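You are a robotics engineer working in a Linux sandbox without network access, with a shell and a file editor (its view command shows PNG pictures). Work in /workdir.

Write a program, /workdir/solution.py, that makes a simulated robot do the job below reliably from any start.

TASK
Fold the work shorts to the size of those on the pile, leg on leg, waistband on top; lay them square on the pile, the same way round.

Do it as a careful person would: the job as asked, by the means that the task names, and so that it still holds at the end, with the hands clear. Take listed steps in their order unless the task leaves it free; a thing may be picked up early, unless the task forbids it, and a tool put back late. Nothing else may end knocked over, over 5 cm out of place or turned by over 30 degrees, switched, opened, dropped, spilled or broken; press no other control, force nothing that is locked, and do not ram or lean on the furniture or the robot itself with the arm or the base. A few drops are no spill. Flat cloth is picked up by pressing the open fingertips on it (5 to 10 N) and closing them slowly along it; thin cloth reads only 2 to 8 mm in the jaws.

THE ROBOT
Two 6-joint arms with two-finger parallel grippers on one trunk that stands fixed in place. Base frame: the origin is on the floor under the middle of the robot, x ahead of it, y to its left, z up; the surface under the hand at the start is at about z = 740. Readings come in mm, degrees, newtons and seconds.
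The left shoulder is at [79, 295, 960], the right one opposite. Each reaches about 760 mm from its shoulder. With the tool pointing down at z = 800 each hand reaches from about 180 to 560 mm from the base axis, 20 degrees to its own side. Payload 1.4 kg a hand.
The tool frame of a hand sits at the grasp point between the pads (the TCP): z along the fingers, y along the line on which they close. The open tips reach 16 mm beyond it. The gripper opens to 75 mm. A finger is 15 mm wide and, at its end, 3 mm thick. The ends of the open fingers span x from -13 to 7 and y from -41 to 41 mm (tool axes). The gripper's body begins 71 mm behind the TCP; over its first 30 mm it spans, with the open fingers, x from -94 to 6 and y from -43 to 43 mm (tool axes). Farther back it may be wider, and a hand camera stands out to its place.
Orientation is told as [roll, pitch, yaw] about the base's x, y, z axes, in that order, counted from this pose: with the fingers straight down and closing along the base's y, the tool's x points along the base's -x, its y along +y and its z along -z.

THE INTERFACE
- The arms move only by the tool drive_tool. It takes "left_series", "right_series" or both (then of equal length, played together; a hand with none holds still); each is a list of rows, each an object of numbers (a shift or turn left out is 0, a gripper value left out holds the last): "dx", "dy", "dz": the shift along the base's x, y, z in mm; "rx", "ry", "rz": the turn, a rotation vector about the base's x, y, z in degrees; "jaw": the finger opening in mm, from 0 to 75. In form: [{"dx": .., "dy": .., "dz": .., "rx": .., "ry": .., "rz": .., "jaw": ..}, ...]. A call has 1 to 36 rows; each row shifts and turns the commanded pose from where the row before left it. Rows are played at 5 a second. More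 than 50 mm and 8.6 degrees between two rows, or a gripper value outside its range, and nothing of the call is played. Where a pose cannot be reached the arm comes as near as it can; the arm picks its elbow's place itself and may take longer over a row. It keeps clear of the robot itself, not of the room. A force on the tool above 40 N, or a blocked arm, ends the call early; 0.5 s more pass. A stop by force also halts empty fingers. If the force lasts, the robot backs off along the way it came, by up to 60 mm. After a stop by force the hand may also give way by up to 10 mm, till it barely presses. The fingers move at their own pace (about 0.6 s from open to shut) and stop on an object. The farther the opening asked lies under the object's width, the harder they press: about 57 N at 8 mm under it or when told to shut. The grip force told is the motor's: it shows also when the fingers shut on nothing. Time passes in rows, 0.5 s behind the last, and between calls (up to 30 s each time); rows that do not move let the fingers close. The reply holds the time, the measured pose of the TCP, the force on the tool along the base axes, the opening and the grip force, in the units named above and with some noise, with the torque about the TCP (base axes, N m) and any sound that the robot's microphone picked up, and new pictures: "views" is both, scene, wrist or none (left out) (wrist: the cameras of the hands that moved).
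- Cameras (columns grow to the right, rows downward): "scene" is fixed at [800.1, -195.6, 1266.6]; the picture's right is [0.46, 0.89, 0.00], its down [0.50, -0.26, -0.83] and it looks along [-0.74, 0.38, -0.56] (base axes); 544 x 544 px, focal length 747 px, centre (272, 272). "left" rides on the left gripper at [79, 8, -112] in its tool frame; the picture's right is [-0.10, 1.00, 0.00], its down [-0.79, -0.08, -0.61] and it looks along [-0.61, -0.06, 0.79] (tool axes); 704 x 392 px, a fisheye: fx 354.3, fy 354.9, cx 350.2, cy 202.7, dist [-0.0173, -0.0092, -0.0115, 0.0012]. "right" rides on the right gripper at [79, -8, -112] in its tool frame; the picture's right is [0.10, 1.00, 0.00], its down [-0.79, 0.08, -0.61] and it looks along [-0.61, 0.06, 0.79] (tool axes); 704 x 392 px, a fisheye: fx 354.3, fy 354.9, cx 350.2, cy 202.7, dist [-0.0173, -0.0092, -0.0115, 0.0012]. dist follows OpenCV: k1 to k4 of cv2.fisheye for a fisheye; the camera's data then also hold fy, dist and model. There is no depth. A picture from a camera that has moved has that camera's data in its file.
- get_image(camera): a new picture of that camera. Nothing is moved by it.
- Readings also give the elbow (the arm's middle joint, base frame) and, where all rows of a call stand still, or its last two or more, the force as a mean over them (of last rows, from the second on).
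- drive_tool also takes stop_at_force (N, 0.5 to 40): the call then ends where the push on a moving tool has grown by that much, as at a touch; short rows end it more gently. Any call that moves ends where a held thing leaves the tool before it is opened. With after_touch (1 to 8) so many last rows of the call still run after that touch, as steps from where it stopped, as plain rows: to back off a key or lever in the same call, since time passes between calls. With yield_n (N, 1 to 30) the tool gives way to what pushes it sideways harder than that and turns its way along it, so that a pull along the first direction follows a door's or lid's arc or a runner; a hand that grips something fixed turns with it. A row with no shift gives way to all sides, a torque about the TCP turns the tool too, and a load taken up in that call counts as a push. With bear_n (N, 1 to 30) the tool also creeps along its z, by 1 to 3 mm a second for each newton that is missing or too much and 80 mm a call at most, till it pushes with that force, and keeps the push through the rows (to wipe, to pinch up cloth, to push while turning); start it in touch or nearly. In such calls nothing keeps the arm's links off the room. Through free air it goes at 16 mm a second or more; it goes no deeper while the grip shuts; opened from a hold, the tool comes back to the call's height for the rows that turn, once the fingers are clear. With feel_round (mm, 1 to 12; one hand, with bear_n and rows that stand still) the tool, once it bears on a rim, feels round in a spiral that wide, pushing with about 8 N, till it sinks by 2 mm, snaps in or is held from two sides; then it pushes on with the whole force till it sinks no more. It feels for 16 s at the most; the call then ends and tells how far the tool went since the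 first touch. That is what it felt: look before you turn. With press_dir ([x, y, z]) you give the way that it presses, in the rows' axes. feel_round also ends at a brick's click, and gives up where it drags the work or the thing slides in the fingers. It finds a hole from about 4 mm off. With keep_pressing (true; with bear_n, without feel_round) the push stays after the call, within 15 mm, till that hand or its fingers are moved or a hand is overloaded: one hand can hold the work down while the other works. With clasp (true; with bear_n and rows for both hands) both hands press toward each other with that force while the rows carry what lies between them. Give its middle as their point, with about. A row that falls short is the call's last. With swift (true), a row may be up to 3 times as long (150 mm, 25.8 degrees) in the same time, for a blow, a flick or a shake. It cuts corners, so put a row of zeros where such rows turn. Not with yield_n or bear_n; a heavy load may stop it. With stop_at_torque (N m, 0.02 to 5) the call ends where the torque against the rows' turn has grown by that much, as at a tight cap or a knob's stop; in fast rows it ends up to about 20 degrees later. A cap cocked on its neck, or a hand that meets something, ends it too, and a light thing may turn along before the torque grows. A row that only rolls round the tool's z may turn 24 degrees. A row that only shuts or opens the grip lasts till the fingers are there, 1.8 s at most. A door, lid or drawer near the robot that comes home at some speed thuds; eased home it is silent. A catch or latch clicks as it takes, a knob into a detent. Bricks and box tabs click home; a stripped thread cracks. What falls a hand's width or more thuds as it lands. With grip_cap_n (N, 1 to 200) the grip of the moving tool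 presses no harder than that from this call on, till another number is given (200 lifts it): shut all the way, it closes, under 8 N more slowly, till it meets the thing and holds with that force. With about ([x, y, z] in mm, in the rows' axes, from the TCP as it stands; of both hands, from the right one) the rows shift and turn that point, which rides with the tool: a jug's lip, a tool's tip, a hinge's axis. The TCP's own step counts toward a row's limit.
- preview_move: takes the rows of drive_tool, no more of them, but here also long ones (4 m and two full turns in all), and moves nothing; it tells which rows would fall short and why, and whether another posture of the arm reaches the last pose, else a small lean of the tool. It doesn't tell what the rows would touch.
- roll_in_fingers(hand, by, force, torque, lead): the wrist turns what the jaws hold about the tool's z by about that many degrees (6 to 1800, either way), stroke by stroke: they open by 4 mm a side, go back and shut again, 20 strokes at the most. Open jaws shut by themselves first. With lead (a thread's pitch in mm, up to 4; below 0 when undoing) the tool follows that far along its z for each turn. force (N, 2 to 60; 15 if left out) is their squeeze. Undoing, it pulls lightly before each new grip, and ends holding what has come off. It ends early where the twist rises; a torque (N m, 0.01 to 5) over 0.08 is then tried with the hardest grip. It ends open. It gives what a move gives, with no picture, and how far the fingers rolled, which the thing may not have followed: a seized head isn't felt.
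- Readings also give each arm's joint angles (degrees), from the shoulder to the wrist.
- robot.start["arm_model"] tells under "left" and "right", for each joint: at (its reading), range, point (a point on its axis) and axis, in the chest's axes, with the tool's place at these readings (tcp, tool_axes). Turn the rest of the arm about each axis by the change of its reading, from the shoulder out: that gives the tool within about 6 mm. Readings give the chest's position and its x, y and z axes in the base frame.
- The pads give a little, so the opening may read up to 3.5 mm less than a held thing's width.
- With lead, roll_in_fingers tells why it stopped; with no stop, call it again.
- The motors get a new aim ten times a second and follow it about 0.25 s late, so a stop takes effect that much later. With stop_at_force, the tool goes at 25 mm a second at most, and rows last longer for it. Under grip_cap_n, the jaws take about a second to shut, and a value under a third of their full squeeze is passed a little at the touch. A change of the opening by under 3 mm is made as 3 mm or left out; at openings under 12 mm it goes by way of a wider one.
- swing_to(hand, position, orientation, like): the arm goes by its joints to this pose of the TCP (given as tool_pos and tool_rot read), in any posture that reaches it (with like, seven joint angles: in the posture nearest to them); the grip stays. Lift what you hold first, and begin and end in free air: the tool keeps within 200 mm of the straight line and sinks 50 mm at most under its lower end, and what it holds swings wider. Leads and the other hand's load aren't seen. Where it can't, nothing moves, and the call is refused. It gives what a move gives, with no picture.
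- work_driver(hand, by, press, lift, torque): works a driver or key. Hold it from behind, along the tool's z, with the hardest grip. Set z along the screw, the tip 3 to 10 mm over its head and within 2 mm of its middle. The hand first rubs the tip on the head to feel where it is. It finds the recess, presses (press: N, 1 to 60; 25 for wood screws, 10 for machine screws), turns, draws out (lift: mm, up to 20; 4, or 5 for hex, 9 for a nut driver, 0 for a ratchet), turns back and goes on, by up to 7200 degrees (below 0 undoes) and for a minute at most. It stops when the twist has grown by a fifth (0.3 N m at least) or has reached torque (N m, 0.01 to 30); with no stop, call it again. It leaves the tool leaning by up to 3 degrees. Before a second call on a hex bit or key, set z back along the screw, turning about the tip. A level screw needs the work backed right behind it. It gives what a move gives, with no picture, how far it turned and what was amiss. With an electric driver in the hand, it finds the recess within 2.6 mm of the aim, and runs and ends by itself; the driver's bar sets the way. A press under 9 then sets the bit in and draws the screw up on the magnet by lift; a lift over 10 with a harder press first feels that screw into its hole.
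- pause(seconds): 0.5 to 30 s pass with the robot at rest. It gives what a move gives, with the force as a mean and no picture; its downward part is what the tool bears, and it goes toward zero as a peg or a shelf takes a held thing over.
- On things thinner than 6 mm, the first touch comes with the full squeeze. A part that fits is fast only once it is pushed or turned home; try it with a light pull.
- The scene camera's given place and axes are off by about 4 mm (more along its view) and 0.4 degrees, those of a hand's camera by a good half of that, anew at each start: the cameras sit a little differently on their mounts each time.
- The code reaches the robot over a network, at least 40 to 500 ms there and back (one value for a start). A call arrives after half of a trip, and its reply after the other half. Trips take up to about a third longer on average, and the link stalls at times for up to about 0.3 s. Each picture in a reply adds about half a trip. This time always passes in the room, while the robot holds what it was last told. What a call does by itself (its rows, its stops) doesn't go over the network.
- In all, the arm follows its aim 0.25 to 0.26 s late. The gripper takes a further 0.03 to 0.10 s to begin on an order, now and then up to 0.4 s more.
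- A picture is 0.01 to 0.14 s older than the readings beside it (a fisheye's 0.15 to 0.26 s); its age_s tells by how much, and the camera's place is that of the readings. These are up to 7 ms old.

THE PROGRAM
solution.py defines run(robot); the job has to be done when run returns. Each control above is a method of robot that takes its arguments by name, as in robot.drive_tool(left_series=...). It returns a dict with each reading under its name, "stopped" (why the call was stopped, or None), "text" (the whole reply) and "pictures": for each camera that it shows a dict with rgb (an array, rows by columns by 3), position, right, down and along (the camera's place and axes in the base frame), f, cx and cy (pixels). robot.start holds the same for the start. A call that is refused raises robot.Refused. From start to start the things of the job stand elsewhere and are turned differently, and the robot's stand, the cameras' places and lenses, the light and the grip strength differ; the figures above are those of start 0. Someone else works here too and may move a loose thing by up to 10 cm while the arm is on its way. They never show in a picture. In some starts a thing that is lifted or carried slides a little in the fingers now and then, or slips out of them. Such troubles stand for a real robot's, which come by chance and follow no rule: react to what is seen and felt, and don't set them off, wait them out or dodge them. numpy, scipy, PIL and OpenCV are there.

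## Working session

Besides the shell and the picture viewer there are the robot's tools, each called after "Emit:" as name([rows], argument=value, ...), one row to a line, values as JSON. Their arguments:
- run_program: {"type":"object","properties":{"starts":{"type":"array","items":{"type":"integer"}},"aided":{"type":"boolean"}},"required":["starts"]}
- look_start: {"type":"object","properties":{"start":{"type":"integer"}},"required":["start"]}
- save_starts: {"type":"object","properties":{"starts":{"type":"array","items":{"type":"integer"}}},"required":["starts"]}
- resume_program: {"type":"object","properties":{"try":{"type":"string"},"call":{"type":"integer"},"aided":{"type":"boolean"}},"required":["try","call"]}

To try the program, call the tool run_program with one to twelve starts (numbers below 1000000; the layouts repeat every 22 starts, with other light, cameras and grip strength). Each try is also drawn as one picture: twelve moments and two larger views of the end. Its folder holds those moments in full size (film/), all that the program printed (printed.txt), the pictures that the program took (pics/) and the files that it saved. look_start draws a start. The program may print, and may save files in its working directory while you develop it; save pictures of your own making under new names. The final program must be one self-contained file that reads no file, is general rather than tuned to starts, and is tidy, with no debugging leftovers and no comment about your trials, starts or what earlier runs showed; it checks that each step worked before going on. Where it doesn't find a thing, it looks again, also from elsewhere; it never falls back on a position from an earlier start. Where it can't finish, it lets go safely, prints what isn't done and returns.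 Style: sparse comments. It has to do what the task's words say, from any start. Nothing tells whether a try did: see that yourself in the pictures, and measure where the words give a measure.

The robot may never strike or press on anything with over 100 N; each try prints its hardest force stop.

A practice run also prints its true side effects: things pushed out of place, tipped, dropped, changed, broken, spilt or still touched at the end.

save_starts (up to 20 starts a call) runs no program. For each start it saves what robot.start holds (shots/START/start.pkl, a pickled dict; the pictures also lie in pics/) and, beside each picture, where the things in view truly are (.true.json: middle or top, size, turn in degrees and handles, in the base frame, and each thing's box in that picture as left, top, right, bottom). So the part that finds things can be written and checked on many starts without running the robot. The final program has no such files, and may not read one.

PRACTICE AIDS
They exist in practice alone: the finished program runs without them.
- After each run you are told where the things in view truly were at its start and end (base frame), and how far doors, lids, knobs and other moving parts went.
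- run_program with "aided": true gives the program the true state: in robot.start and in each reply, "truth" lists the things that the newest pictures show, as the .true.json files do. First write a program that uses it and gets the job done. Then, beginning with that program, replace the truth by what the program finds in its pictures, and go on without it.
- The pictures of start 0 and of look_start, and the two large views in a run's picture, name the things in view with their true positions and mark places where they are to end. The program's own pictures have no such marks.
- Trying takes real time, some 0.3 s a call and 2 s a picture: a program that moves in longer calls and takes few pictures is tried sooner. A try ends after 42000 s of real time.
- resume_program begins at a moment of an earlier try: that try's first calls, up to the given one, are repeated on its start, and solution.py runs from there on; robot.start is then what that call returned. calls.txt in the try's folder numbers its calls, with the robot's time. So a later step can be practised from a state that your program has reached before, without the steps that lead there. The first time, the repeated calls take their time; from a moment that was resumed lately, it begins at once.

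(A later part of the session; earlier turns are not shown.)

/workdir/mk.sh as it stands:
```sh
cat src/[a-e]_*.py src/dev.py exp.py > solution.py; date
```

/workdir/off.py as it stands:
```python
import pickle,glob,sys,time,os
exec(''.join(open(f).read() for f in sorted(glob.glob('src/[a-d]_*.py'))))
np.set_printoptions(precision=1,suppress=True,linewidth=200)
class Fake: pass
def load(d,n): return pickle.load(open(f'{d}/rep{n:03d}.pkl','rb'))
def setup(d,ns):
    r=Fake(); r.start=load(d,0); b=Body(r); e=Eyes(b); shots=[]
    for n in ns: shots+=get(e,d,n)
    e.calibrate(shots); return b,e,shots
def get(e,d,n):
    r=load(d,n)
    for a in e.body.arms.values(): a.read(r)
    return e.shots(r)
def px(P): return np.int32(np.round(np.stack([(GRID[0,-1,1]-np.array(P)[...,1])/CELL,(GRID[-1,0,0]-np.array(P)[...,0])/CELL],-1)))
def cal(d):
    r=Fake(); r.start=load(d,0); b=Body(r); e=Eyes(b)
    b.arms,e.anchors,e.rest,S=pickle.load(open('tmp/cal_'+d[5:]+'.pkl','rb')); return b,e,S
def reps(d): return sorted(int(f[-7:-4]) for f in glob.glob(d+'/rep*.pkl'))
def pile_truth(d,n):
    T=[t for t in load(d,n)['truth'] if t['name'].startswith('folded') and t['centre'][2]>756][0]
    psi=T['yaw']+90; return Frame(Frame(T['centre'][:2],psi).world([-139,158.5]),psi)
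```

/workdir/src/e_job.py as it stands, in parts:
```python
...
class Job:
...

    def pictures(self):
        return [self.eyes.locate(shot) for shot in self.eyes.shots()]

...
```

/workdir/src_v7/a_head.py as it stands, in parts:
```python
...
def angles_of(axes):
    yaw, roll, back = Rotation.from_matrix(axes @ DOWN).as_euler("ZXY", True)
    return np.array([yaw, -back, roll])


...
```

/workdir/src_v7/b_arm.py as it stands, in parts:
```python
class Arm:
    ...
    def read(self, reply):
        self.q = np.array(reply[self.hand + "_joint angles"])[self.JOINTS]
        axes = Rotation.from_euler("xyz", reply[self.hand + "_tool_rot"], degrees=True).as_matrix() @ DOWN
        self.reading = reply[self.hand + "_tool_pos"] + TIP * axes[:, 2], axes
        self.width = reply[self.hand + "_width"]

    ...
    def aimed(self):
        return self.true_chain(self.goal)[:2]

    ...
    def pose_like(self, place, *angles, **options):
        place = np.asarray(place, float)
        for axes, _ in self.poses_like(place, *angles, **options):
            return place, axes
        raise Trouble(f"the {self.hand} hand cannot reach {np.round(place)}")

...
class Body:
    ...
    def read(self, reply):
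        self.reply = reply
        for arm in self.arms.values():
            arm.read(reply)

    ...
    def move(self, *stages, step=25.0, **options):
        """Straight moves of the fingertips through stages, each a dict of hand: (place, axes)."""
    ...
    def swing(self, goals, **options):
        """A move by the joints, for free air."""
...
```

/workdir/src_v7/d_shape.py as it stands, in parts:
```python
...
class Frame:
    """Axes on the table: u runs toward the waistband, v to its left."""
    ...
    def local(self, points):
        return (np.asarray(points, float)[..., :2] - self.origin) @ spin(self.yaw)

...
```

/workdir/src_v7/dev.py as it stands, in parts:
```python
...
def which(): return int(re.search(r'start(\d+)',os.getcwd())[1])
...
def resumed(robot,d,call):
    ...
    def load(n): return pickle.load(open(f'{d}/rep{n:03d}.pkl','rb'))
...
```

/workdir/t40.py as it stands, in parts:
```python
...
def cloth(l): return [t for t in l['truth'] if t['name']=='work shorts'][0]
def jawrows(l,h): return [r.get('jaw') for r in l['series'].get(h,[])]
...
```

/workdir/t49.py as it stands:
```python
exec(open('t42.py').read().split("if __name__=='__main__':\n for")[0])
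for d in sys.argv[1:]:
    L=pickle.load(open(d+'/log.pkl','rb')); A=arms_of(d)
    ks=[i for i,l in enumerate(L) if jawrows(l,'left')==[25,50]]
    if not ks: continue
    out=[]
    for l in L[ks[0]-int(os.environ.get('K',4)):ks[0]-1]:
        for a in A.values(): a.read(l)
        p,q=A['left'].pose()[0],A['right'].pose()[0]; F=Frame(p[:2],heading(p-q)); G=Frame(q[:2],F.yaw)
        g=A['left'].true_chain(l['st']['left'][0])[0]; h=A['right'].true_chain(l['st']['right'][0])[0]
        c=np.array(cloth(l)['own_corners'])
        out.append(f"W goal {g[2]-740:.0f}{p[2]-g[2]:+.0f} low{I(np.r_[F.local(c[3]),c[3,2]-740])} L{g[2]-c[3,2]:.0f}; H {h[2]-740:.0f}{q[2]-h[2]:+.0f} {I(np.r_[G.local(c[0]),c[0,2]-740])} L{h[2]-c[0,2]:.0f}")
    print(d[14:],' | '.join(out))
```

```bash
cd /workdir && for d in runs/028_* runs/029_*; do echo "$d $(grep -hE '^HALF' $d/out.txt | head -1 | cut -c1-190)"; done; python3 t49.py runs/029_* | sed 's/W goal[^;]*;//g'
```

```text
runs/028_start177 HALF [166.9 158.4] 19.6 1.0 ([[-3, -307], [2, -316], [478, -185], [471, -184], [463, 3]], 771.0)
runs/028_start179 HALF [163.7 148.6] 21.4 1.0 ([[27, -318], [12, -319], [480, -185], [465, -187], [465, -9]], 773.0)
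runs/028_start182 HALF [164.2 138.1] 21.5 1.0 ([[-5, -300], [11, -315], [482, -180], [471, -182], [470, -1]], 764.0)
runs/028_start185 HALF [164.9 133.5] 21.6 1.0 ([[2, -312], [32, -309], [475, -182], [478, -184], [470, 4]], 782.0)
runs/028_start186 HALF [158.5 151.9] 19.9 1.0 ([[34, -327], [11, -315], [485, -189], [469, -192], [473, -12]], 771.0)
runs/028_start187 HALF [144.2 128.7] 23.0 0.97 ([[0, -304], [13, -307], [484, -178], [470, -182], [455, -4]], 778.0)
runs/028_start188 HALF [160.5 151.6] 19.5 1.0 ([[9, -315], [-1, -304], [477, -184], [465, -187], [471, -6]], 770.0)
runs/028_start191 HALF [165.3 137.6] 23.1 0.99 ([[29, -298], [5, -317], [476, -193], [425, -143], [467, -22]], 773.0)
runs/028_start194 HALF [179.4 173.6] 18.4 0.97 ([[1, -309], [6, -313], [468, -184], [431, -126], [462, -7]], 774.0)
runs/028_start195 HALF [159.6 144.9] 20.6 1.0 ([[-2, -308], [10, -315], [483, -182], [472, -185], [471, -5]], 769.0)
runs/028_start196 HALF [164.5 145.9] 19.7 1.0 ([[2, -313], [7, -320], [480, -184], [462, -188], [468, -7]], 770.0)
runs/028_start197 HALF [161.6 138.9] 21.8 0.99 ([[8, -313], [11, -322], [483, -186], [464, -186], [470, -8]], 763.0)
runs/029_start198 HALF [165.2 134.7] 22.7 1.0 [  3.6 479.5] ([[8, -311], [8, -301], [482, -183], [477, -180], [463, -3]], 769.0)
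runs/029_start199 HALF [162.4 129.6] 22.0 0.98 [  1.  482.3] ([[0, -301], [8, -317], [483, -182], [467, -185], [473, -4]], 767.0)
runs/029_start200 HALF [161.2 157.2] 19.8 1.0 [  2.1 480.1] ([[-5, -306], [13, -321], [483, -176], [468, -184], [465, -3]], 765.0)
runs/029_start202 HALF [170.4 143.6] 21.7 1.0 [  2.1 473.3] ([[47, -310], [10, -318], [479, -185], [457, -184], [463, -12]], 772.0)
runs/029_start203 HALF [169.2 138.6] 21.5 1.0 [  1.  482.4] ([[3, -311], [11, -321], [484, -184], [467, -187], [471, -7]], 769.0)
runs/029_start205 HALF [167. 146.] 19.8 0.98 [  1.8 479.6] ([[-1, -300], [17, -316], [485, -175], [472, -177], [466, 5]], 763.0)
runs/029_start206 HALF [163.6 143.6] 20.2 1.0 [  2.9 479.7] ([[-3, -303], [12, -314], [483, -180], [473, -180], [470, 1]], 768.0)
runs/029_start208 HALF [163.6 145.6] 20.8 1.0 [  1.2 479.8] ([[4, -317], [6, -312], [482, -183], [468, -184], [469, -6]], 764.0)
runs/029_start209 HALF [166.4 125. ] 22.9 0.98 [  2.5 481.6] ([[-9, -275], [16, -317], [472, -173], [471, -179], [477, -9]], 783.0)
runs/029_start211 HALF [163.2 141.9] 21.4 1.0 [  3.7 480.7] ([[3, -309], [8, -317], [483, -188], [473, -180], [468, 4]], 769.0)
runs/029_start213 HALF [162.  138.7] 21.1 0.99 [  2.7 480.2] ([[2, -301], [7, -302], [483, -181], [473, -176], [468, 2]], 773.0)
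runs/029_start215 HALF [170.1 130.1] 23.3 1.0 [  3.6 483.6] ([[-3, -299], [10, -317], [485, -189], [475, -185], [472, 0]], 767.0)
198  H 293-2 [-80,-33,47] L246 |  H 252+0 [-96,-63,44] L208 |  H 168+1 [-93,-121,2] L166
199  H 292-3 [-49,-3,27] L265 |  H 251-1 [-73,-10,1] L250 |  H 167+1 [-104,-121,1] L166
200  H 291-3 [-51,31,48] L243 |  H 250-0 [-66,20,10] L240 |  H 166-1 [-99,-103,2] L164
202  H 294-3 [-20,-15,39] L255 |  H 253-1 [-26,-10,1] L252 |  H 169+1 [-47,-133,1] L168
203  H 294-3 [-29,2,26] L268 |  H 253-0 [-59,-34,1] L252 |  H 169-1 [-91,-127,1] L168
205  H 291-4 [-59,63,39] L252 |  H 250-0 [-49,72,3] L247 |  H 166-0 [-98,-108,2] L164
206  H 291-1 [-59,13,33] L258 |  H 250-1 [-76,5,1] L249 |  H 166+0 [-103,-112,2] L164
208  H 291-5 [-45,-8,24] L267 |  H 250-3 [-67,-30,1] L249 |  H 166-1 [-100,-118,2] L164
209  H 293-1 [-118,13,83] L210 |  H 252-1 [-118,24,45] L207 |  H 168-1 [-105,-110,4] L164
211  H 293-4 [-39,-34,28] L265 |  H 252-1 [-58,-42,1] L251 |  H 168-1 [-90,-120,2] L166
213  H 294-3 [-83,-40,46] L248 |  H 253-0 [-82,-31,7] L246 |  H 169-0 [-99,-110,2] L167
215  H 293-3 [-58,70,41] L252 |  H 252-1 [-73,45,3] L249 |  H 168-1 [-91,-125,2] L166
```

```bash
cd /workdir && cat t40.py; python3 t40.py runs/028_* runs/029_* runs/030_* 2>&1 | cut -c1-260
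```

```text
exec(open('off.py').read())
def arms_of(d):
    f='tmp/off_'+d[5:]+'.pkl'
    if not os.path.exists(f): pickle.dump({h:a.offsets for h,a in setup(d,range(4))[0].arms.items()},open(f,'wb'))
    r=Fake(); r.start=load(d,0); b=Body(r)
    for h,o in pickle.load(open(f,'rb')).items(): b.arms[h].set_offsets(o)
    return b.arms
def cloth(l): return [t for t in l['truth'] if t['name']=='work shorts'][0]
def jawrows(l,h): return [r.get('jaw') for r in l['series'].get(h,[])]
if __name__=='__main__':
  for d in sys.argv[1:]:
    L=pickle.load(open(d+'/log.pkl','rb')); A=arms_of(d)
    ks=[i for i,l in enumerate(L) if jawrows(l,'left')==[25,50]]
    if not ks: continue
    k=[i for i,l in enumerate(L[:ks[0]]) if jawrows(l,'right')[-2:]==[0,0]][-1]
    w=[i for i,l in enumerate(L[:ks[0]]) if jawrows(l,'left')[-2:]==[0,0]][-1]
    a=A['right']; a.read(L[k-1]); p0,R0=a.pose(); a.read(L[k]); p1=a.pose()[0]
    c0,c1=np.array(cloth(L[k-1])['own_corners']),np.array(cloth(L[k])['own_corners'])
    b=A['left']; b.read(L[w]); c2=np.array(cloth(L[w])['own_corners'])
    e=np.array(cloth(L[ks[0]+1])['own_corners']); F=Frame(e[1,:2],20.7)
    print(d[5:],'before',np.array([c0[:2,1].mean()-p0[1],c0[0,1]-c0[1,1]]),'roll',angles_of(R0)[2].round(1),'after',np.array([c1[:2,1].mean()-p1[1],c1[0,1]-c1[1,1]]),L[k]['right_width'],'-> hem',F.local(e[0]),'| waist',(c2[2:,1].mean()-b.pose()[0][1]).round(),F.local(e[3])-F.local(e[2]))
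028_start177 before [ -3.8 491. ] roll 0.1 after [ -5.8 450. ] 7.2 -> hem [-5.   9.4] | waist 4.0 [-6.9  1.5]
028_start179 before [ -1.4 564. ] roll -0.0 after [ -3.7 486. ] 3.6 -> hem [15.2  0.7] | waist 9.0 [-15.   -2.9]
028_start182 before [  0.4 566. ] roll -0.3 after [ -0.7 489. ] 3.6 -> hem [-15.9  14.6] | waist 1.0 [-11.5  -2.1]
028_start185 before [ -1.6 574. ] roll 0.1 after [ 15.7 491. ] 3.5 -> hem [-29.3  -3.9] | waist 4.0 [ 2.5 -2. ]
028_start186 before [ -4.4 568. ] roll 0.2 after [ -5.5 472. ] 3.6 -> hem [ 22.3 -11.6] | waist 7.0 [-15.9  -2.5]
028_start187 before [ -1.2 510. ] roll 0.6 after [  1.3 501. ] 3.4 -> hem [-12.9   2.7] | waist 5.0 [-13.5  -4.5]
028_start188 before [  4. 549.] roll -0.4 after [  0.6 471. ] 3.6 -> hem [  9.7 -11.1] | waist 2.0 [-12.8  -2.7]
028_start191 before [ -2.3 561. ] roll 0.2 after [ -9.6 471. ] 4.1 -> hem [23.6 20. ] | waist 10.0 [-53.5  48. ]
028_start194 before [ -0.6 489. ] roll 0.6 after [  3.6 445. ] 6.2 -> hem [-4.9  4. ] | waist 2.0 [-35.3  59.3]
028_start195 before [ -1.5 567. ] roll -0.1 after [  1.3 479. ] 8.6 -> hem [-12.4   6.8] | waist 7.0 [-11.5  -2.1]
028_start196 before [ -1.9 566. ] roll 0.0 after [ -2.6 487. ] 3.6 -> hem [-4.8  7.2] | waist 6.0 [-17.6  -4.1]
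028_start197 before [ -2.5 575. ] roll 0.3 after [ -5.3 488. ] 3.6 -> hem [-3.1  8.7] | waist 8.0 [-18.4  -0.5]
029_start198 before [  1.6 557. ] roll 0.1 after [  1.8 476. ] 3.8 -> hem [ 0.6 -9.8] | waist 5.0 [-4.3  2.7]
029_start199 before [  0.4 578. ] roll 0.1 after [ -1. 494.] 5.2 -> hem [-8.3 14.9] | waist 5.0 [-15.   -2.9]
029_start200 before [ -2.3 530. ] roll -0.1 after [ -0.6 447. ] 4.4 -> hem [-17.8  15.3] | waist 4.0 [-14.5  -7.3]
029_start202 before [ -1. 556.] roll 0.1 after [-10.2 454. ] 3.7 -> hem [37.4  8.3] | waist 6.0 [-22.5  -0.1]
029_start203 before [ -3.7 565. ] roll 0.1 after [ -3.1 486. ] 3.8 -> hem [-8.2  9.5] | waist 8.0 [-17.2  -3.1]
029_start205 before [  0.8 558. ] roll -0.0 after [  1.5 466. ] 3.6 -> hem [-17.4  16.2] | waist 9.0 [-13.3  -1.4]
029_start206 before [ -0.2 563. ] roll -0.1 after [  3.3 471. ] 3.6 -> hem [-14.1  10.7] | waist 5.0 [-9.8 -0.6]
029_start208 before [ -0.1 560. ] roll 0.3 after [  2.3 469. ] 3.6 -> hem [-1.8 -4.7] | waist 4.0 [-14.3  -1. ]
029_start209 before [-19.2 554. ] roll -0.1 after [-17.4 467. ] 3.2 -> hem [-26.2  40.9] | waist 10.0 [-1.2 -6. ]
029_start211 before [ -1.6 565. ] roll -0.3 after [ -2.6 487. ] 3.6 -> hem [-4.8  7.2] | waist 7.0 [-10.2   7. ]
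029_start213 before [  2.2 554. ] roll -0.1 after [  4.3 475. ] 4.1 -> hem [-4.7  1.8] | waist 8.0 [-9.9  4.8]
029_start215 before [ -4.9 570. ] roll 0.7 after [ -6.1 496. ] 6.4 -> hem [-13.9  17. ] | waist 4.0 [-9.4  3.5]
030_start221 before [  0.7 570. ] roll -0.2 after [  1.4 483. ] 3.6 -> hem [ 0.5 12.6] | waist 5.0 [-14.9   0.3]
030_start229 before [ -0. 564.] roll -0.1 after [  5.6 477. ] 5.0 -> hem [-9.6  5.8] | waist 6.0 [-6.2  3.4]
030_start231 before [ -2.2 567. ] roll 0.3 after [  1.2 497. ] 6.1 -> hem [-15.8  17.7] | waist 2.0 [-13.   -0.4]
030_start237 before [  0.5 570. ] roll 0.0 after [  2.7 483. ] 6.4 -> hem [-9.4  3.5] | waist 5.0 [-3.1 -5.3]
030_start238 before [  2.8 498. ] roll 0.3 after [  5.1 485. ] 6.8 -> hem [-0.1 -3.2] | waist 1.0 [-0.9  8.9]
030_start243 before [  0.6 467. ] roll -0.2 after [ 14. 434.] 4.9 -> hem [-0.4 -9.5] | waist -2.0 [-5.3 17. ]
030_start251 before [ -1.1 585. ] roll 0.0 after [  5.6 489. ] 3.5 -> hem [-13.3  15.7] | waist 14.0 [-14.2 -14.9]
030_start253 before [  2.1 570. ] roll -0.2 after [  5.5 500. ] 6.5 -> hem [-16.   19.9] | waist 5.0 [-10.8  -0.2]
030_start260 before [  3.1 559. ] roll 0.1 after [  7.2 475. ] 3.7 -> hem [49.7 24. ] | waist 1.0 [-16.9  20.3]
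030_start273 before [  6.1 578. ] roll 0.1 after [  7.2 480. ] 3.4 -> hem [-16.2  13.6] | waist 8.0 [-2.2 -0.2]
030_start275 before [  3.3 579. ] roll 0.3 after [  9.2 478. ] 5.2 -> hem [-37.9  10. ] | waist -3.0 [-7.4 19.9]
```

```bash
cd /workdir && for d in 029_start202 030_start260 030_start275 028_start191 029_start206; do echo == $d; grep -B4 "^GRIP {'right'" runs/$d/out.txt | grep -E "^(#|GRIP)" | cut -c1-120; done; sed -n 22,30p runs/029_start202/calls.txt | cut -c1-200; cat exp_019.py | head -40; cat off.py
```

```text
== 029_start202
#11 t 36.4 real 202 rows 4 gap 173 
GRIP {'right': ([384.0, -18.0, 742.0], [-0.0, -0.0, 0.0], 3.1)}
#24 t 69.5 real 376 rows 4 gap 220 
GRIP {'right': ([253.0, -24.0, 743.0], [0.0, -9.0, 0.0], 3.7)}
== 030_start260
#25 t 81.6 real 422 rows 4 gap 171 
GRIP {'right': ([378.0, 43.0, 743.0], [-2.0, -0.0, 0.0], 3.5)}
#38 t 118.5 real 601 rows 4 gap 201 
GRIP {'right': ([241.0, 55.0, 745.0], [-3.0, -9.0, 0.0], 3.7)}
== 030_start275
#27 t 77.6 real 434 rows 3 gap 163 
GRIP {'right': ([376.0, 39.0, 745.0], [-2.0, -0.0, 0.0], 3.6)}
#40 t 116.4 real 615 rows 4 gap 192 
GRIP {'right': ([242.0, 62.0, 746.0], [-3.0, -12.0, 0.0], 4.8)}
== 028_start191
#10 t 37.3 real 277 rows 4 gap 180 
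GRIP {'right': ([387.0, -20.0, 743.0], [-1.0, -0.0, 0.0], 3.8)}
#23 t 72.6 real 513 rows 4 gap 209 
GRIP {'right': ([252.0, -16.0, 743.0], [-0.0, -6.0, 0.0], 4.1)}
== 029_start206
#11 t 34.8 real 201 rows 3 gap 186 
GRIP {'right': ([385.0, -20.0, 742.0], [0.0, -0.0, 0.0], 6.5)}
#24 t 70.8 real 475 rows 3 gap 220 
GRIP {'right': ([250.0, -21.0, 742.0], [0.0, -6.0, 0.0], 3.6)}
22 64.2 s drive_tool
23 68.0 s drive_tool
24 69.5 s drive_tool
25 71.5 s drive_tool
26 74.3 s drive_tool
27 75.3 s drive_tool
28 76.2 s drive_tool
29 77.6 s drive_tool
30 78.8 s drive_tool
def run(robot):
    j=Job(robot); b=j.body; A=j.arms; k=which()
    P=dict(uN=62,uF=445,wN=72,yF=-14,rows=4,roll=35,f2=9,r2=4,gam=0,over=0,diag=0,R=752,vR=-245,S0=(340,-270,33),S1=(245,110,26),dirn=50,uC=205,hitch=0)
    P.update({14:dict(over=10),36:dict(gam=15,over=6,vR=-255),58:dict(gam=28,vR=-255),80:dict(diag=130),102:dict(gam=15,diag=130,dirn=55),
              3:dict(over=14),25:dict(gam=25,over=8,vR=-255),2:dict(gam=15),0:dict(gam=10),6:dict(over=4),9:dict(gam=15,diag=150),11:dict(diag=150,hitch=-90)}[k])
    shots=j.survey(); cells,rim=patches(*cloth_map(shots))[0]; sh=Shorts(cells,rim); F=sh.frame
    print(F.origin,F.yaw,sh.length,sh.crotch,sh.even)
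    def up(g,d): return {h:(p+d*UP,R) for h,(p,R) in g.items()}
    def show(g): print('PLAN',{h:(p.round().tolist(),angles_of(R).round().tolist()) for h,(p,R) in g.items()}); return g
    def pinch(g,w,f=8,rows=P['rows']):
        b.move(up(g,18),step=15,jaw=w); b.settle(g)
        b.move(g,step=6,push={h:-f*UP for h in g})
        b.jaws({h:np.r_[np.linspace(w[h],14,rows)[1:],0,0] for h in g})
        for h in g: A[h].touched(TABLE)
        return {h:(A[h].pose()[0],g[h][1]) for h in g}
    far=F.world([P['uF'],0])-A['left'].base
    if np.linalg.norm(far)>672:
        way=spin(90+np.clip((F.origin[0]-190)*.4,-20,20))[:,0]; s=next(s for s in range(0,400,5) if np.linalg.norm(far+s*way)<650)
        e=way@spin(F.yaw); u=215+250*e[0]/e[1]
        g=show({'left':A['left'].pose_like(F.at(u,sh.half_width(u)-40,2),P['hitch'],0,width=45,costs=(3,1,0),rise=45)})
        b.swing(up(g,45)); pinch(g,{'left':45},rows=3); g2={'left':(g['left'][0]+np.r_[way*s,0],g['left'][1])}
        b.move(up(g,25),step=10,push={'left':UP}); b.move(up(g2,25),up(g2,10),step=15,push={'left':0*UP}); b.jaws({'left':[25,50]}); b.move(up(g2,60))
        S=final_look(j,[{'left':((480,250,980),-20,0),'right':((480,-150,980),20,0)},{'left':((310,260,960),-95,0),'right':((310,-200,960),95,0)}]); mosaic(S,'drag.png')
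        F,share=fit_outline(sh.rim,patches(*cloth_map(S))[0][1],Frame(F.origin+way*s,F.yaw)); print('DRAG',s,way,F.origin,F.yaw,share)
    g={'right':A['right'].pose_like(F.at(sh.crotch+12,0,2),F.yaw,0,width=75,costs=(3,1,0),rise=45)}
    b.swing(dict(up(g,45),left=((520,260,900),aim(-20,30))),views='both',rest=1,jaw={h:75 for h in HANDS}); j.look(); pinch(g,{'right':75})
    b.move(up(g,25),step=10,push={'right':0*UP}); b.jaws({'right':[20,40]}); b.move(up(g,70),jaw={'right':75})
    g=show({'right':A['right'].pose_like(F.at(P['uN'],0,2),F.yaw,0,width=75,costs=(3,1,0),rise=45),
       'left':A['left'].pose_like(F.at(P['uF'],0,2),F.yaw+P['yF'],25,width=75,costs=(2,1,0),rise=45)})
    b.swing({'right':(g['right'][0]+[20,0,110],g['right'][1])})
    b.swing(up(g,45),views='both',rest=1); print([s.marks for s in j.look()])
    g=pinch(g,{'right':P['wN'],'left':75})
    b.move(up(g,30),step=10,push={h:1.5*UP for h in HANDS})
    span=np.linalg.norm(g['left'][0]-g['right'][0])-3; print('span',span); a0={h:angles_of(R)-[F.yaw,0,0] for h,(p,R) in g.items()}
    def stage(x,y,yaw,zn,zf,roll=0):
        G=Frame([x,y],yaw)
        return show({h:A[h].pose_like(G.at(u,0,z),a0[h][0]+yaw,a0[h][1],roll,costs=(1,1.5,.7)) for h,u,z in (('right',0,zn),('left',(span**2-(zn-zf)**2)**.5,zf))})
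    x,y=g['right'][0][:2]; Ln=283-P['wN']/2; Lf=165
    S0,S1=np.array(P['S0'],float),np.array(P['S1'],float)
    b.move(stage(x+10,y-30,F.yaw+6,130,110),stage(x+40,y-90,15,Ln+45,Lf+60),stage(*S0,Ln+45,Lf+55),step=25,views='both',rest=2)
import pickle,glob,sys,time,os
exec(''.join(open(f).read() for f in sorted(glob.glob('src/[a-d]_*.py'))))
np.set_printoptions(precision=1,suppress=True,linewidth=200)
class Fake: pass
def load(d,n): return pickle.load(open(f'{d}/rep{n:03d}.pkl','rb'))
def setup(d,ns):
    r=Fake(); r.start=load(d,0); b=Body(r); e=Eyes(b); shots=[]
    for n in ns: shots+=get(e,d,n)
    e.calibrate(shots); return b,e,shots
def get(e,d,n):
    r=load(d,n)
    for a in e.body.arms.values(): a.read(r)
    return e.shots(r)
def px(P): return np.int32(np.round(np.stack([(GRID[0,-1,1]-np.array(P)[...,1])/CELL,(GRID[-1,0,0]-np.array(P)[...,0])/CELL],-1)))
def cal(d):
    r=Fake(); r.start=load(d,0); b=Body(r); e=Eyes(b)
    b.arms,e.anchors,e.rest,S=pickle.load(open('tmp/cal_'+d[5:]+'.pkl','rb')); return b,e,S
def reps(d): return sorted(int(f[-7:-4]) for f in glob.glob(d+'/rep*.pkl'))
def pile_truth(d,n):
    T=[t for t in load(d,n)['truth'] if t['name'].startswith('folded') and t['centre'][2]>756][0]
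    psi=T['yaw']+90; return Frame(Frame(T['centre'][:2],psi).world([-139,158.5]),psi)
```

```bash
cd /workdir && cp exp.py exp_main.py && cat > exp.py <<'E'
RES={202:('029_start202',24),260:('030_start260',38),275:('030_start275',40),191:('028_start191',23),206:('029_start206',24)}
def run(robot):
    j=resumed(robot,*RES[which()]); b=j.body; a=j.arms['right']; a.shut=True
    p,R=a.aimed()
    b.swing({'left':j.arms['left'].pose_like((p[0]+10,p[1]+250,930),-88,0,width=75)},views='both',rest=1)
    for dz in (40,100):
        b.move({'right':a.pose_like(p+[dz*.15,0,dz],*angles_of(R))},views='both',rest=1)
E
sh mk.sh
```

```text
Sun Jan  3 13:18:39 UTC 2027
```

Emit:
resume_program(try="029_start202", call=24, aided=true)

```text
start 202: the program ran to its end; ended at 85 s after 3 calls; force stops 0; side effects: work shorts is still touched; picture: runs/031_start202/film.png
truly, at the start (base frame, mm): work shorts middle [428.0, -20.0, 743.0], its own corners (two of the hem, then the upper outer ends) [[190.0, 297.0, 747.0], [190.0, -337.0, 746.0], [670.0, -218.0, 747.0], [669.0, 175.0, 751.0]], the middle of its top edge [670.0, -20.0, 742.0], 100% lying open; folded work shorts middle [412.0, -527.0, 764.0], turned -80.0 degrees; folded work shorts middle [416.0, -520.0, 748.0], turned -82.0 degrees
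truly, at the end (base frame, mm): work shorts middle [412.0, -21.0, 769.0], its own corners (two of the hem, then the upper outer ends) [[154.0, 95.0, 756.0], [146.0, -153.0, 756.0], [630.0, -216.0, 747.0], [621.0, 170.0, 752.0]], the middle of its top edge [654.0, -20.0, 742.0], 74% lying open
```

Emit:
resume_program(try="029_start206", call=24, aided=true)

```text
start 206: the program ran to its end; ended at 85 s after 3 calls; force stops 0; side effects: work shorts is still touched; picture: runs/032_start206/film.png
truly, at the start (base frame, mm): work shorts middle [428.0, -20.0, 743.0], its own corners (two of the hem, then the upper outer ends) [[190.0, 297.0, 747.0], [190.0, -337.0, 746.0], [670.0, -218.0, 747.0], [669.0, 175.0, 751.0]], the middle of its top edge [670.0, -20.0, 742.0], 100% lying open; folded work shorts middle [372.0, -511.0, 764.0], turned -86.0 degrees; folded work shorts middle [378.0, -504.0, 748.0], turned -89.0 degrees
truly, at the end (base frame, mm): work shorts middle [405.0, -18.0, 771.0], its own corners (two of the hem, then the upper outer ends) [[134.0, 121.0, 743.0], [136.0, -134.0, 742.0], [611.0, -214.0, 745.0], [619.0, 171.0, 750.0]], the middle of its top edge [652.0, -20.0, 742.0], 75% lying open
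```

Emit:
resume_program(try="030_start260", call=38, aided=true)

```text
start 260: the program ran to its end; ended at 134 s after 3 calls; force stops 0; side effects: work shorts is still touched; picture: runs/033_start260/film.png
truly, at the start (base frame, mm): work shorts middle [428.0, -70.0, 743.0], its own corners (two of the hem, then the upper outer ends) [[190.0, 247.0, 747.0], [190.0, -387.0, 746.0], [670.0, -268.0, 747.0], [669.0, 125.0, 751.0]], the middle of its top edge [670.0, -70.0, 742.0], 100% lying open; folded work shorts middle [374.0, -576.0, 764.0], turned -91.0 degrees; folded work shorts middle [380.0, -570.0, 748.0], turned -94.0 degrees
truly, at the end (base frame, mm): work shorts middle [391.0, 49.0, 770.0], its own corners (two of the hem, then the upper outer ends) [[134.0, 194.0, 753.0], [117.0, -57.0, 754.0], [590.0, -159.0, 748.0], [614.0, 225.0, 751.0]], the middle of its top edge [633.0, 32.0, 742.0], 73% lying open
```

Emit:
resume_program(try="030_start275", call=40, aided=true)

```text
start 275: the program ran to its end; ended at 132 s after 3 calls; force stops 0; side effects: work shorts is still touched; picture: runs/034_start275/film.png
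truly, at the start (base frame, mm): work shorts middle [428.0, -70.0, 743.0], its own corners (two of the hem, then the upper outer ends) [[190.0, 247.0, 747.0], [190.0, -387.0, 746.0], [670.0, -268.0, 747.0], [669.0, 125.0, 751.0]], the middle of its top edge [670.0, -70.0, 742.0], 100% lying open; folded work shorts middle [457.0, -582.0, 764.0], turned -79.0 degrees; folded work shorts middle [462.0, -575.0, 748.0], turned -82.0 degrees
truly, at the end (base frame, mm): work shorts middle [397.0, 56.0, 767.0], its own corners (two of the hem, then the upper outer ends) [[141.0, 234.0, 743.0], [123.0, -54.0, 755.0], [594.0, -156.0, 750.0], [629.0, 228.0, 751.0]], the middle of its top edge [639.0, 34.0, 742.0], 76% lying open
```

```bash
cd /workdir && ls runs/031_start202/pics; python3 - <<'E'
import cv2,glob,numpy as np
rows=[]
for d in ('031_start202','032_start206','033_start260','034_start275'):
    fs=sorted(glob.glob(f'runs/{d}/pics/*right.png'))[-3:]
    rows.append(np.hstack([cv2.imread(f)[:,40:-40] for f in fs]))
cv2.imwrite('tmp/a.png',np.vstack(rows))
E
```

```text
037_left.json
037_left.png
037_scene.json
037_scene.png
038_right.json
038_right.png
038_scene.json
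038_scene.png
039_right.json
039_right.png
039_scene.json
039_scene.png
```

View /workdir/tmp/a.png

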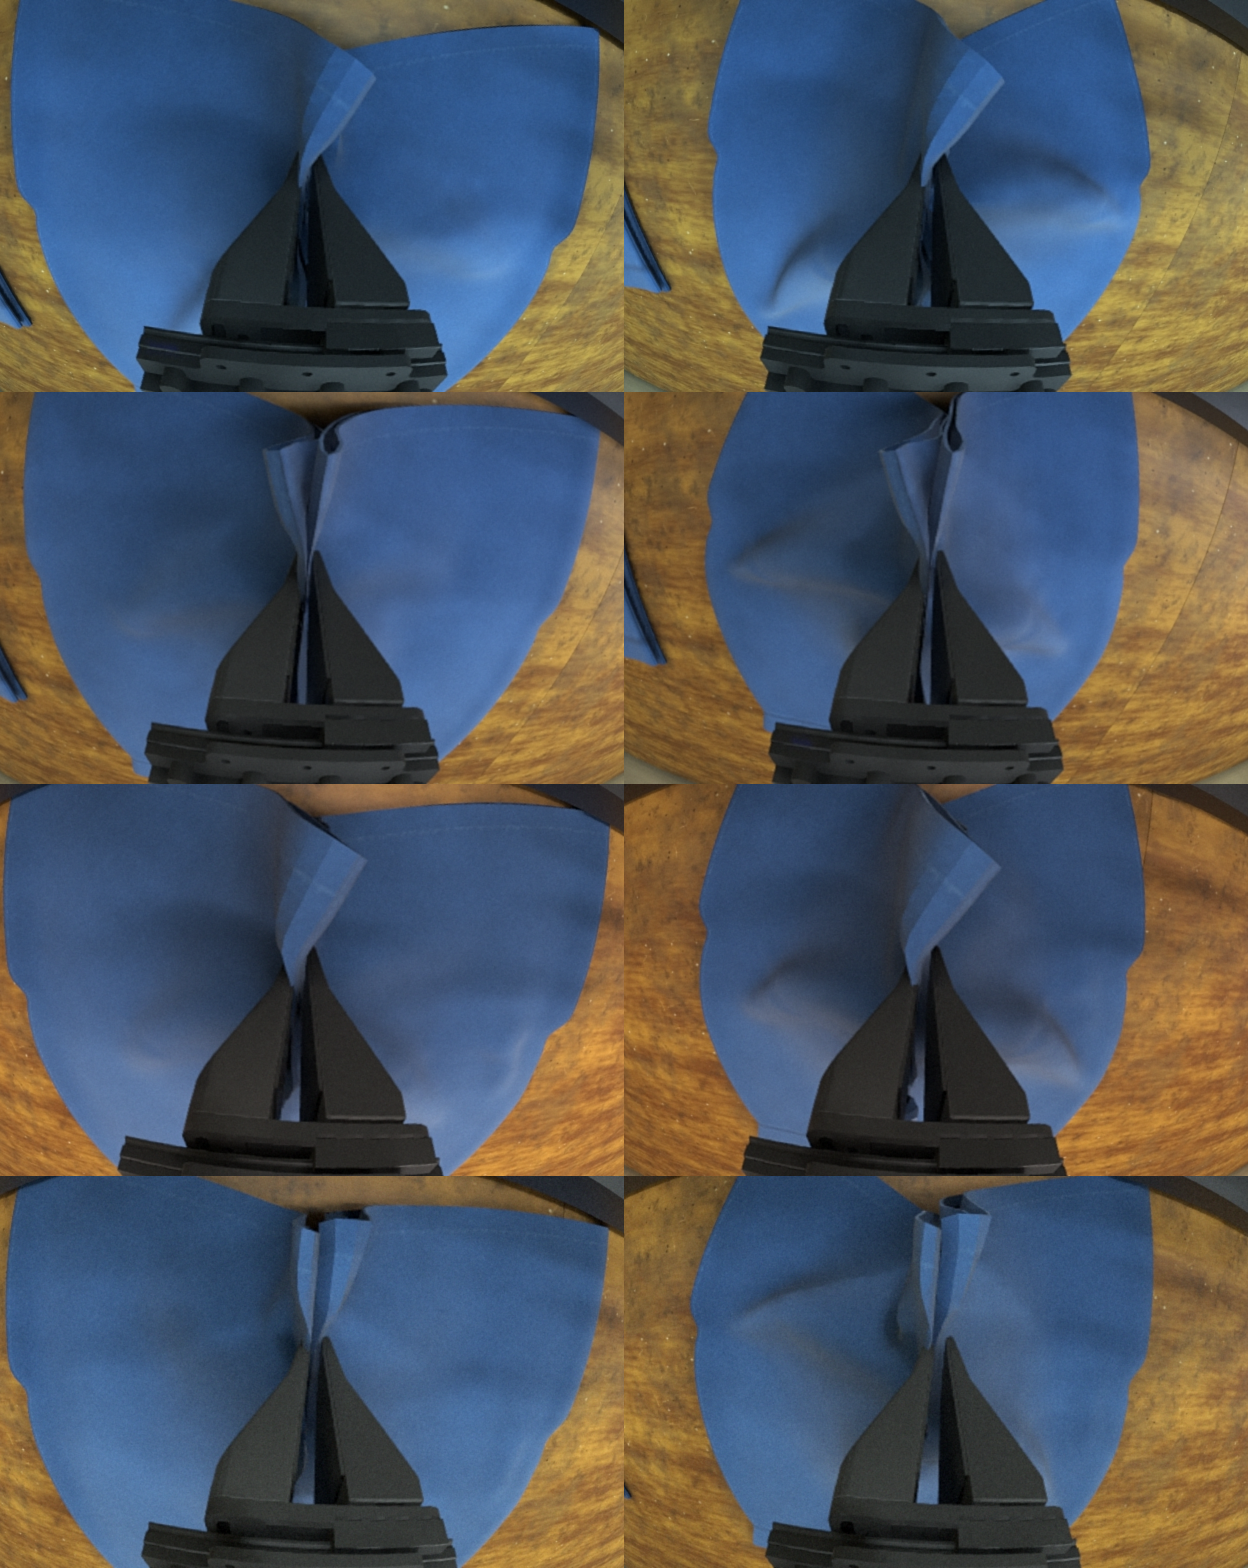

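```bash
cd /workdir && cat > t53.py <<'E'
exec(open('t42.py').read().split("if __name__=='__main__':\n for")[0])
T=[]
for d in sys.argv[1:]:
    L=pickle.load(open(d+'/log.pkl','rb'))
    ks=[i for i,l in enumerate(L) if jawrows(l,'left')==[25,50]]
    if not ks: continue
    k=[i for i,l in enumerate(L[:ks[0]]) if jawrows(l,'right')[-2:]==[0,0]][-1]
    n=max(r for r in reps(d) if r<=k+1)
    e=np.array(cloth(L[ks[0]+1])['own_corners']); F=Frame(e[1,:2],20.7); off=F.local(e[0])
    im=load(d,n)['pictures']['right']['rgb'][:230,220:480,::-1].astype(np.float32)
    im=np.clip(im*130/np.median(im[...,0]),0,255).astype(np.uint8).copy()
    cv2.putText(im,f"{d[14:]} w{L[k]['right_width']} {off[0]:.0f}",(2,14),0,.5,(0,255,255),1)
    T.append((off[0],im))
T=[t[1] for t in sorted(T,key=lambda t:-t[0])]
while len(T)%7: T.append(0*T[0])
cv2.imwrite('tmp/a.png',np.vstack([np.hstack(T[i:i+7]) for i in range(0,len(T),7)]))
E
python3 t53.py runs/028_* runs/029_* runs/030_*
```

```text
(no output)
```

View /workdir/tmp/a.png

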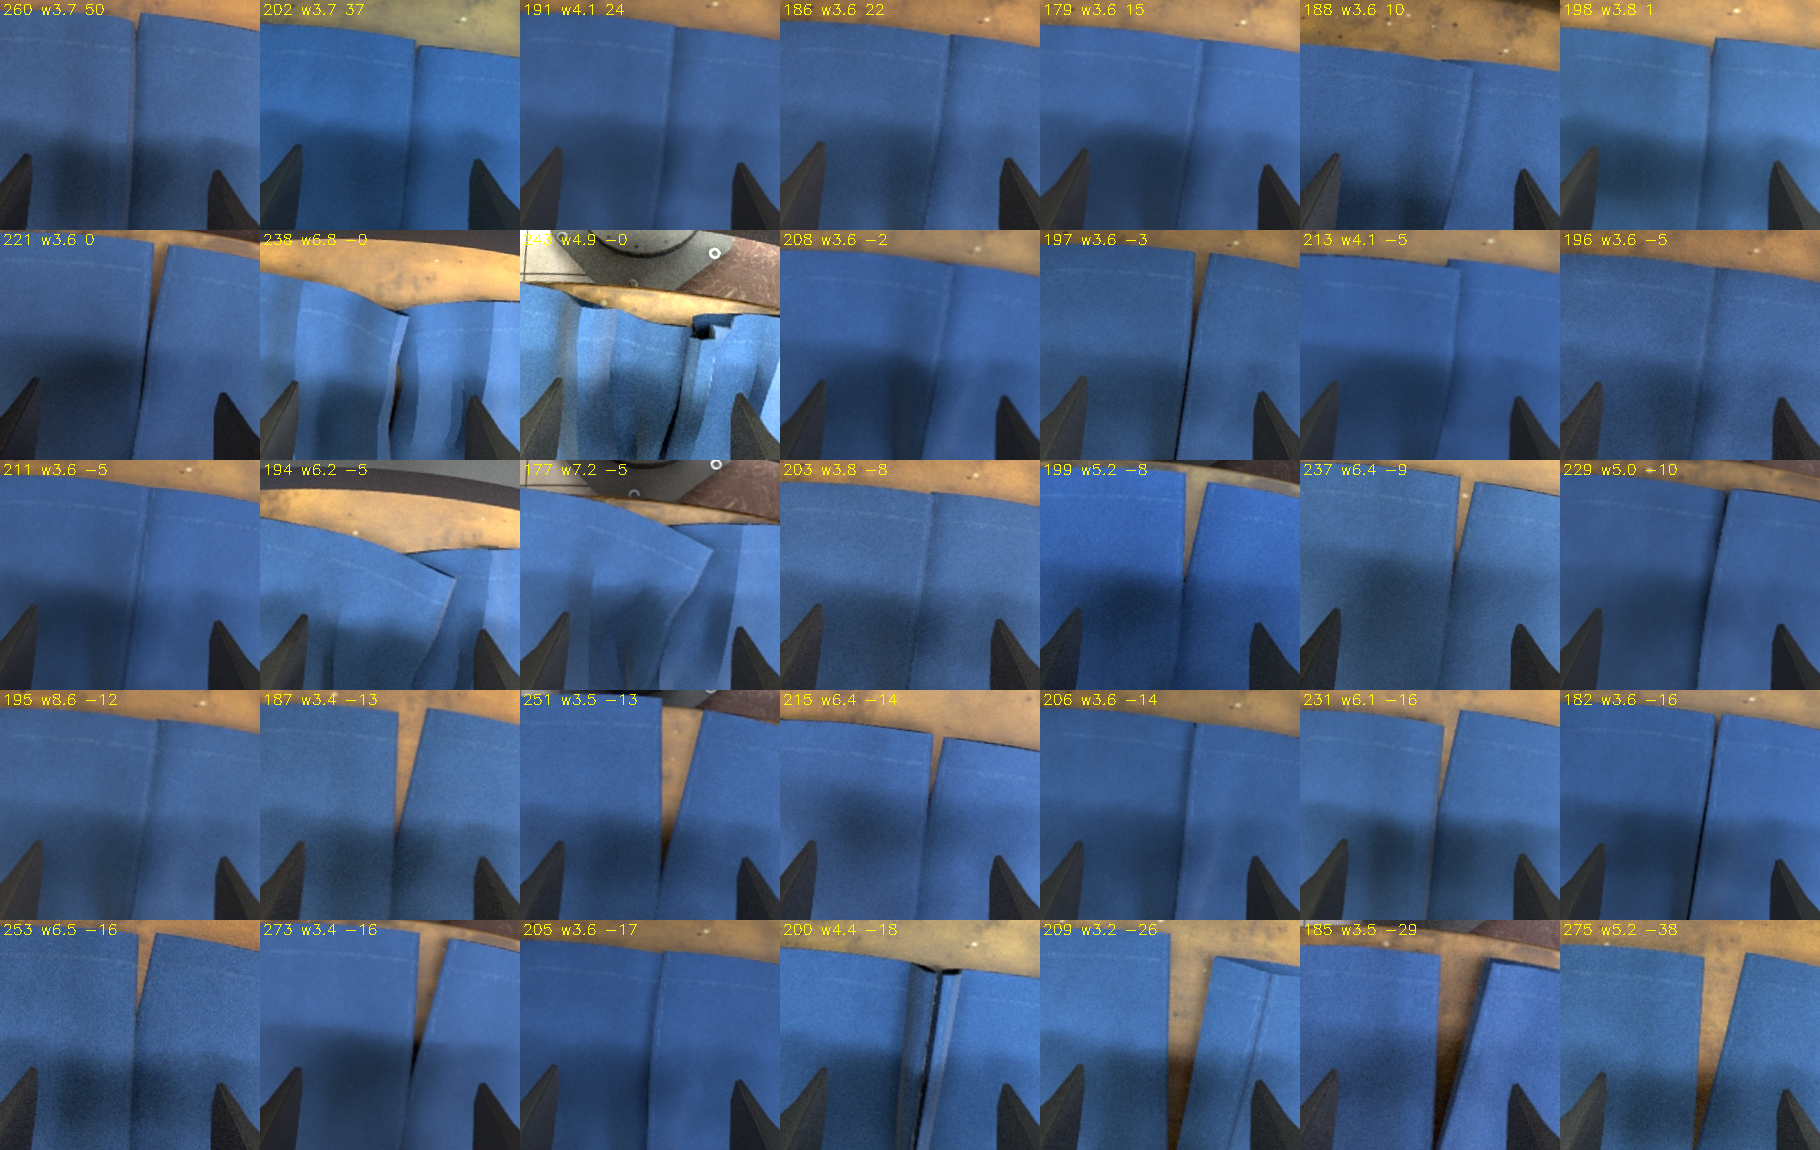

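```bash
cd /workdir && ls -d runs/02[0-5]_* | tr '\n' ' '; python3 t40.py $(for d in runs/02[0-2]_*; do [ -f $d/rep001.pkl ] && echo $d; done) 2>&1 | cut -c1-200
```

```text
runs/020_start110 runs/020_start111 runs/020_start113 runs/020_start115 runs/020_start116 runs/020_start117 runs/020_start119 runs/020_start120 runs/020_start124 runs/020_start127 runs/020_start129 runs/020_start130 runs/021_start132 runs/021_start133 runs/021_start135 runs/021_start137 runs/021_start141 runs/021_start142 runs/021_start144 runs/021_start146 runs/021_start147 runs/021_start148 runs/021_start149 runs/021_start150 runs/022_start155 runs/022_start156 runs/022_start157 runs/022_start158 runs/022_start161 runs/022_start163 runs/022_start164 runs/022_start165 runs/022_start166 runs/022_start173 runs/022_start174 runs/022_start175 runs/023_start1 runs/024_start1 runs/025_start1 020_start110 before [ -2.4 565. ] roll 0.9 after [ -2.9 488. ] 4.3 -> hem [-11.4  15. ] | waist 5.0 [-13.7  -2.3]
020_start111 before [ -7.7 571. ] roll 1.2 after [ -6.7 492. ] 3.6 -> hem [-11.4  15. ] | waist 10.0 [-4.1  0.5]
020_start113 before [ -3.7 571. ] roll 1.0 after [ -2.8 490. ] 3.6 -> hem [-2.2  8.3] | waist 4.0 [-11.5   6.5]
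020_start115 before [ -2.4 569. ] roll 0.5 after [ -2.8 488. ] 3.6 -> hem [12.4  1.7] | waist 6.0 [-16.6  -4.4]
020_start116 before [ -1.6 570. ] roll 0.3 after [ -2.2 488. ] 4.5 -> hem [-10.5  14.7] | waist 1.0 [-7.1  3.8]
020_start117 before [ -0.9 569. ] roll 0.4 after [  0.2 489. ] 4.9 -> hem [-2.7 12.8] | waist 3.0 [-6.5 11. ]
020_start119 before [ -7.1 583. ] roll 0.8 after [ -2. 493.] 3.2 -> hem [-5.6 10.7] | waist 10.0 [-0.5 -4.1]
020_start124 before [ -0.1 572. ] roll 1.1 after [ -0.3 490. ] 4.8 -> hem [-7.4  6. ] | waist 6.0 [-14.2  -6.4]
020_start127 before [-11.9 569. ] roll 1.2 after [-11.9 489. ] 3.4 -> hem [-4.2  5.9] | waist -0.0 [-8.5  0. ]
020_start129 before [ -2.2 566. ] roll 0.9 after [ -2. 487.] 4.0 -> hem [-6.9 10.1] | waist 7.0 [-19.3  -0.2]
020_start130 before [-11.1 573. ] roll 1.0 after [ -8.2 488. ] 4.4 -> hem [-6.2 12. ] | waist 5.0 [-6.5  2.5]
021_start132 before [ -6.6 572. ] roll 0.8 after [ -5.7 489. ] 3.7 -> hem [-18.8  21. ] | waist 3.0 [-11.9   2.4]
021_start133 before [ -3.4 582. ] roll 0.7 after [ -1.8 494. ] 4.3 -> hem [10.9  3.4] | waist 5.0 [-38.   63.5]
021_start135 before [ -3.4 572. ] roll 0.5 after [ -2.5 491. ] 3.7 -> hem [-4.9 12.5] | waist 6.0 [-12.1  -0.8]
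021_start137 before [ -3.6 563. ] roll 0.7 after [ -5.4 492. ] 3.6 -> hem [4.2 2.7] | waist 2.0 [-1.3  8. ]
021_start141 before [ -9.8 582. ] roll 1.5 after [ -6.3 495. ] 3.6 -> hem [-12.   16.3] | waist 14.0 [-12.8 -11.2]
021_start142 before [-10.4 563. ] roll 1.3 after [-10.7 469. ] 7.0 -> hem [-19.4  30.8] | waist 6.0 [-12.9   2.7]
021_start144 before [ -1.7 530. ] roll -0.7 after [ -2. 497.] 3.6 -> hem [-11.7   8.7] | waist 3.0 [-7.8  1.9]
021_start146 before [ -6.9 572. ] roll 1.0 after [ -4.5 491. ] 6.0 -> hem [-9.5  8.9] | waist 5.0 [-2.  -2.5]
021_start147 before [ -6.6 565. ] roll 1.1 after [ -4.4 486. ] 3.6 -> hem [-7.7 13.6] | waist 9.0 [-12.9  -5.8]
021_start148 before [ -5.3 568. ] roll 0.6 after [ -4.4 487. ] 3.7 -> hem [1.9 7.8] | waist 1.0 [-16.   11.4]
021_start149 before [ -5.4 584. ] roll 1.1 after [ -6.4 494. ] 3.5 -> hem [-3.8  6.8] | waist 2.0 [-10.6   3. ]
021_start150 before [ -5.9 554. ] roll 0.9 after [ -8. 477.] 3.8 -> hem [-20.3  31.2] | waist 17.0 [-20.2 -13.8]
022_start155 before [  5.7 557. ] roll -0.1 after [ 11.7 494. ] 8.8 -> hem [ 45.9 175.1] | waist -1.0 [30.9 27.9]
022_start156 before [  6.8 562. ] roll 0.3 after [  4. 485.] 6.2 -> hem [-4.8  7.2] | waist 4.0 [-21.2  -8. ]
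022_start157 before [  5.1 565. ] roll 0.1 after [  5.3 471. ] 3.5 -> hem [14.5 -9.8] | waist 10.0 [-14.3  -1. ]
022_start158 before [  5.9 566. ] roll -0.1 after [  3.9 471. ] 3.5 -> hem [ 2.2 -8.3] | waist 2.0 [-13.9  -0.1]
022_start161 before [  7.5 569. ] roll -0.1 after [  5.8 482. ] 5.2 -> hem [-10.9  13.7] | waist 4.0 [-19.5   2. ]
022_start163 before [  8. 577.] roll 0.2 after [ 14. 488.] 3.2 -> hem [ -3.9 -10.3] | waist 8.0 [-5.5 -3.3]
022_start164 before [  3.9 568. ] roll -0.1 after [  6.9 491. ] 3.2 -> hem [ 46.3 -21.8] | waist 3.0 [-10.2  -1.5]
022_start165 before [-10.4 551. ] roll 0.3 after [ -8.2 481. ] 6.2 -> hem [-4.7 24.2] | waist 9.0 [  5.2 -11.6]
022_start166 before [  6.4 561. ] roll -0.2 after [  6.8 503. ] 3.1 -> hem [ 65.5 198.7] | waist 6.0 [43.   6.2]
022_start173 before [  4.6 550. ] roll 0.2 after [  3.4 470. ] 3.8 -> hem [ 6.3 -8.8] | waist -3.0 [-5.6 19.2]
022_start174 before [  6.4 566. ] roll -0.1 after [  5.8 473. ] 3.6 -> hem [ 2.9 -6.4] | waist 4.0 [-10.5  -2.4]
022_start175 before [  6.7 565. ] roll 0.2 after [  5.2 475. ] 6.9 -> hem [-8.2  1. ] | waist 4.0 [-21.1   3.7]
```

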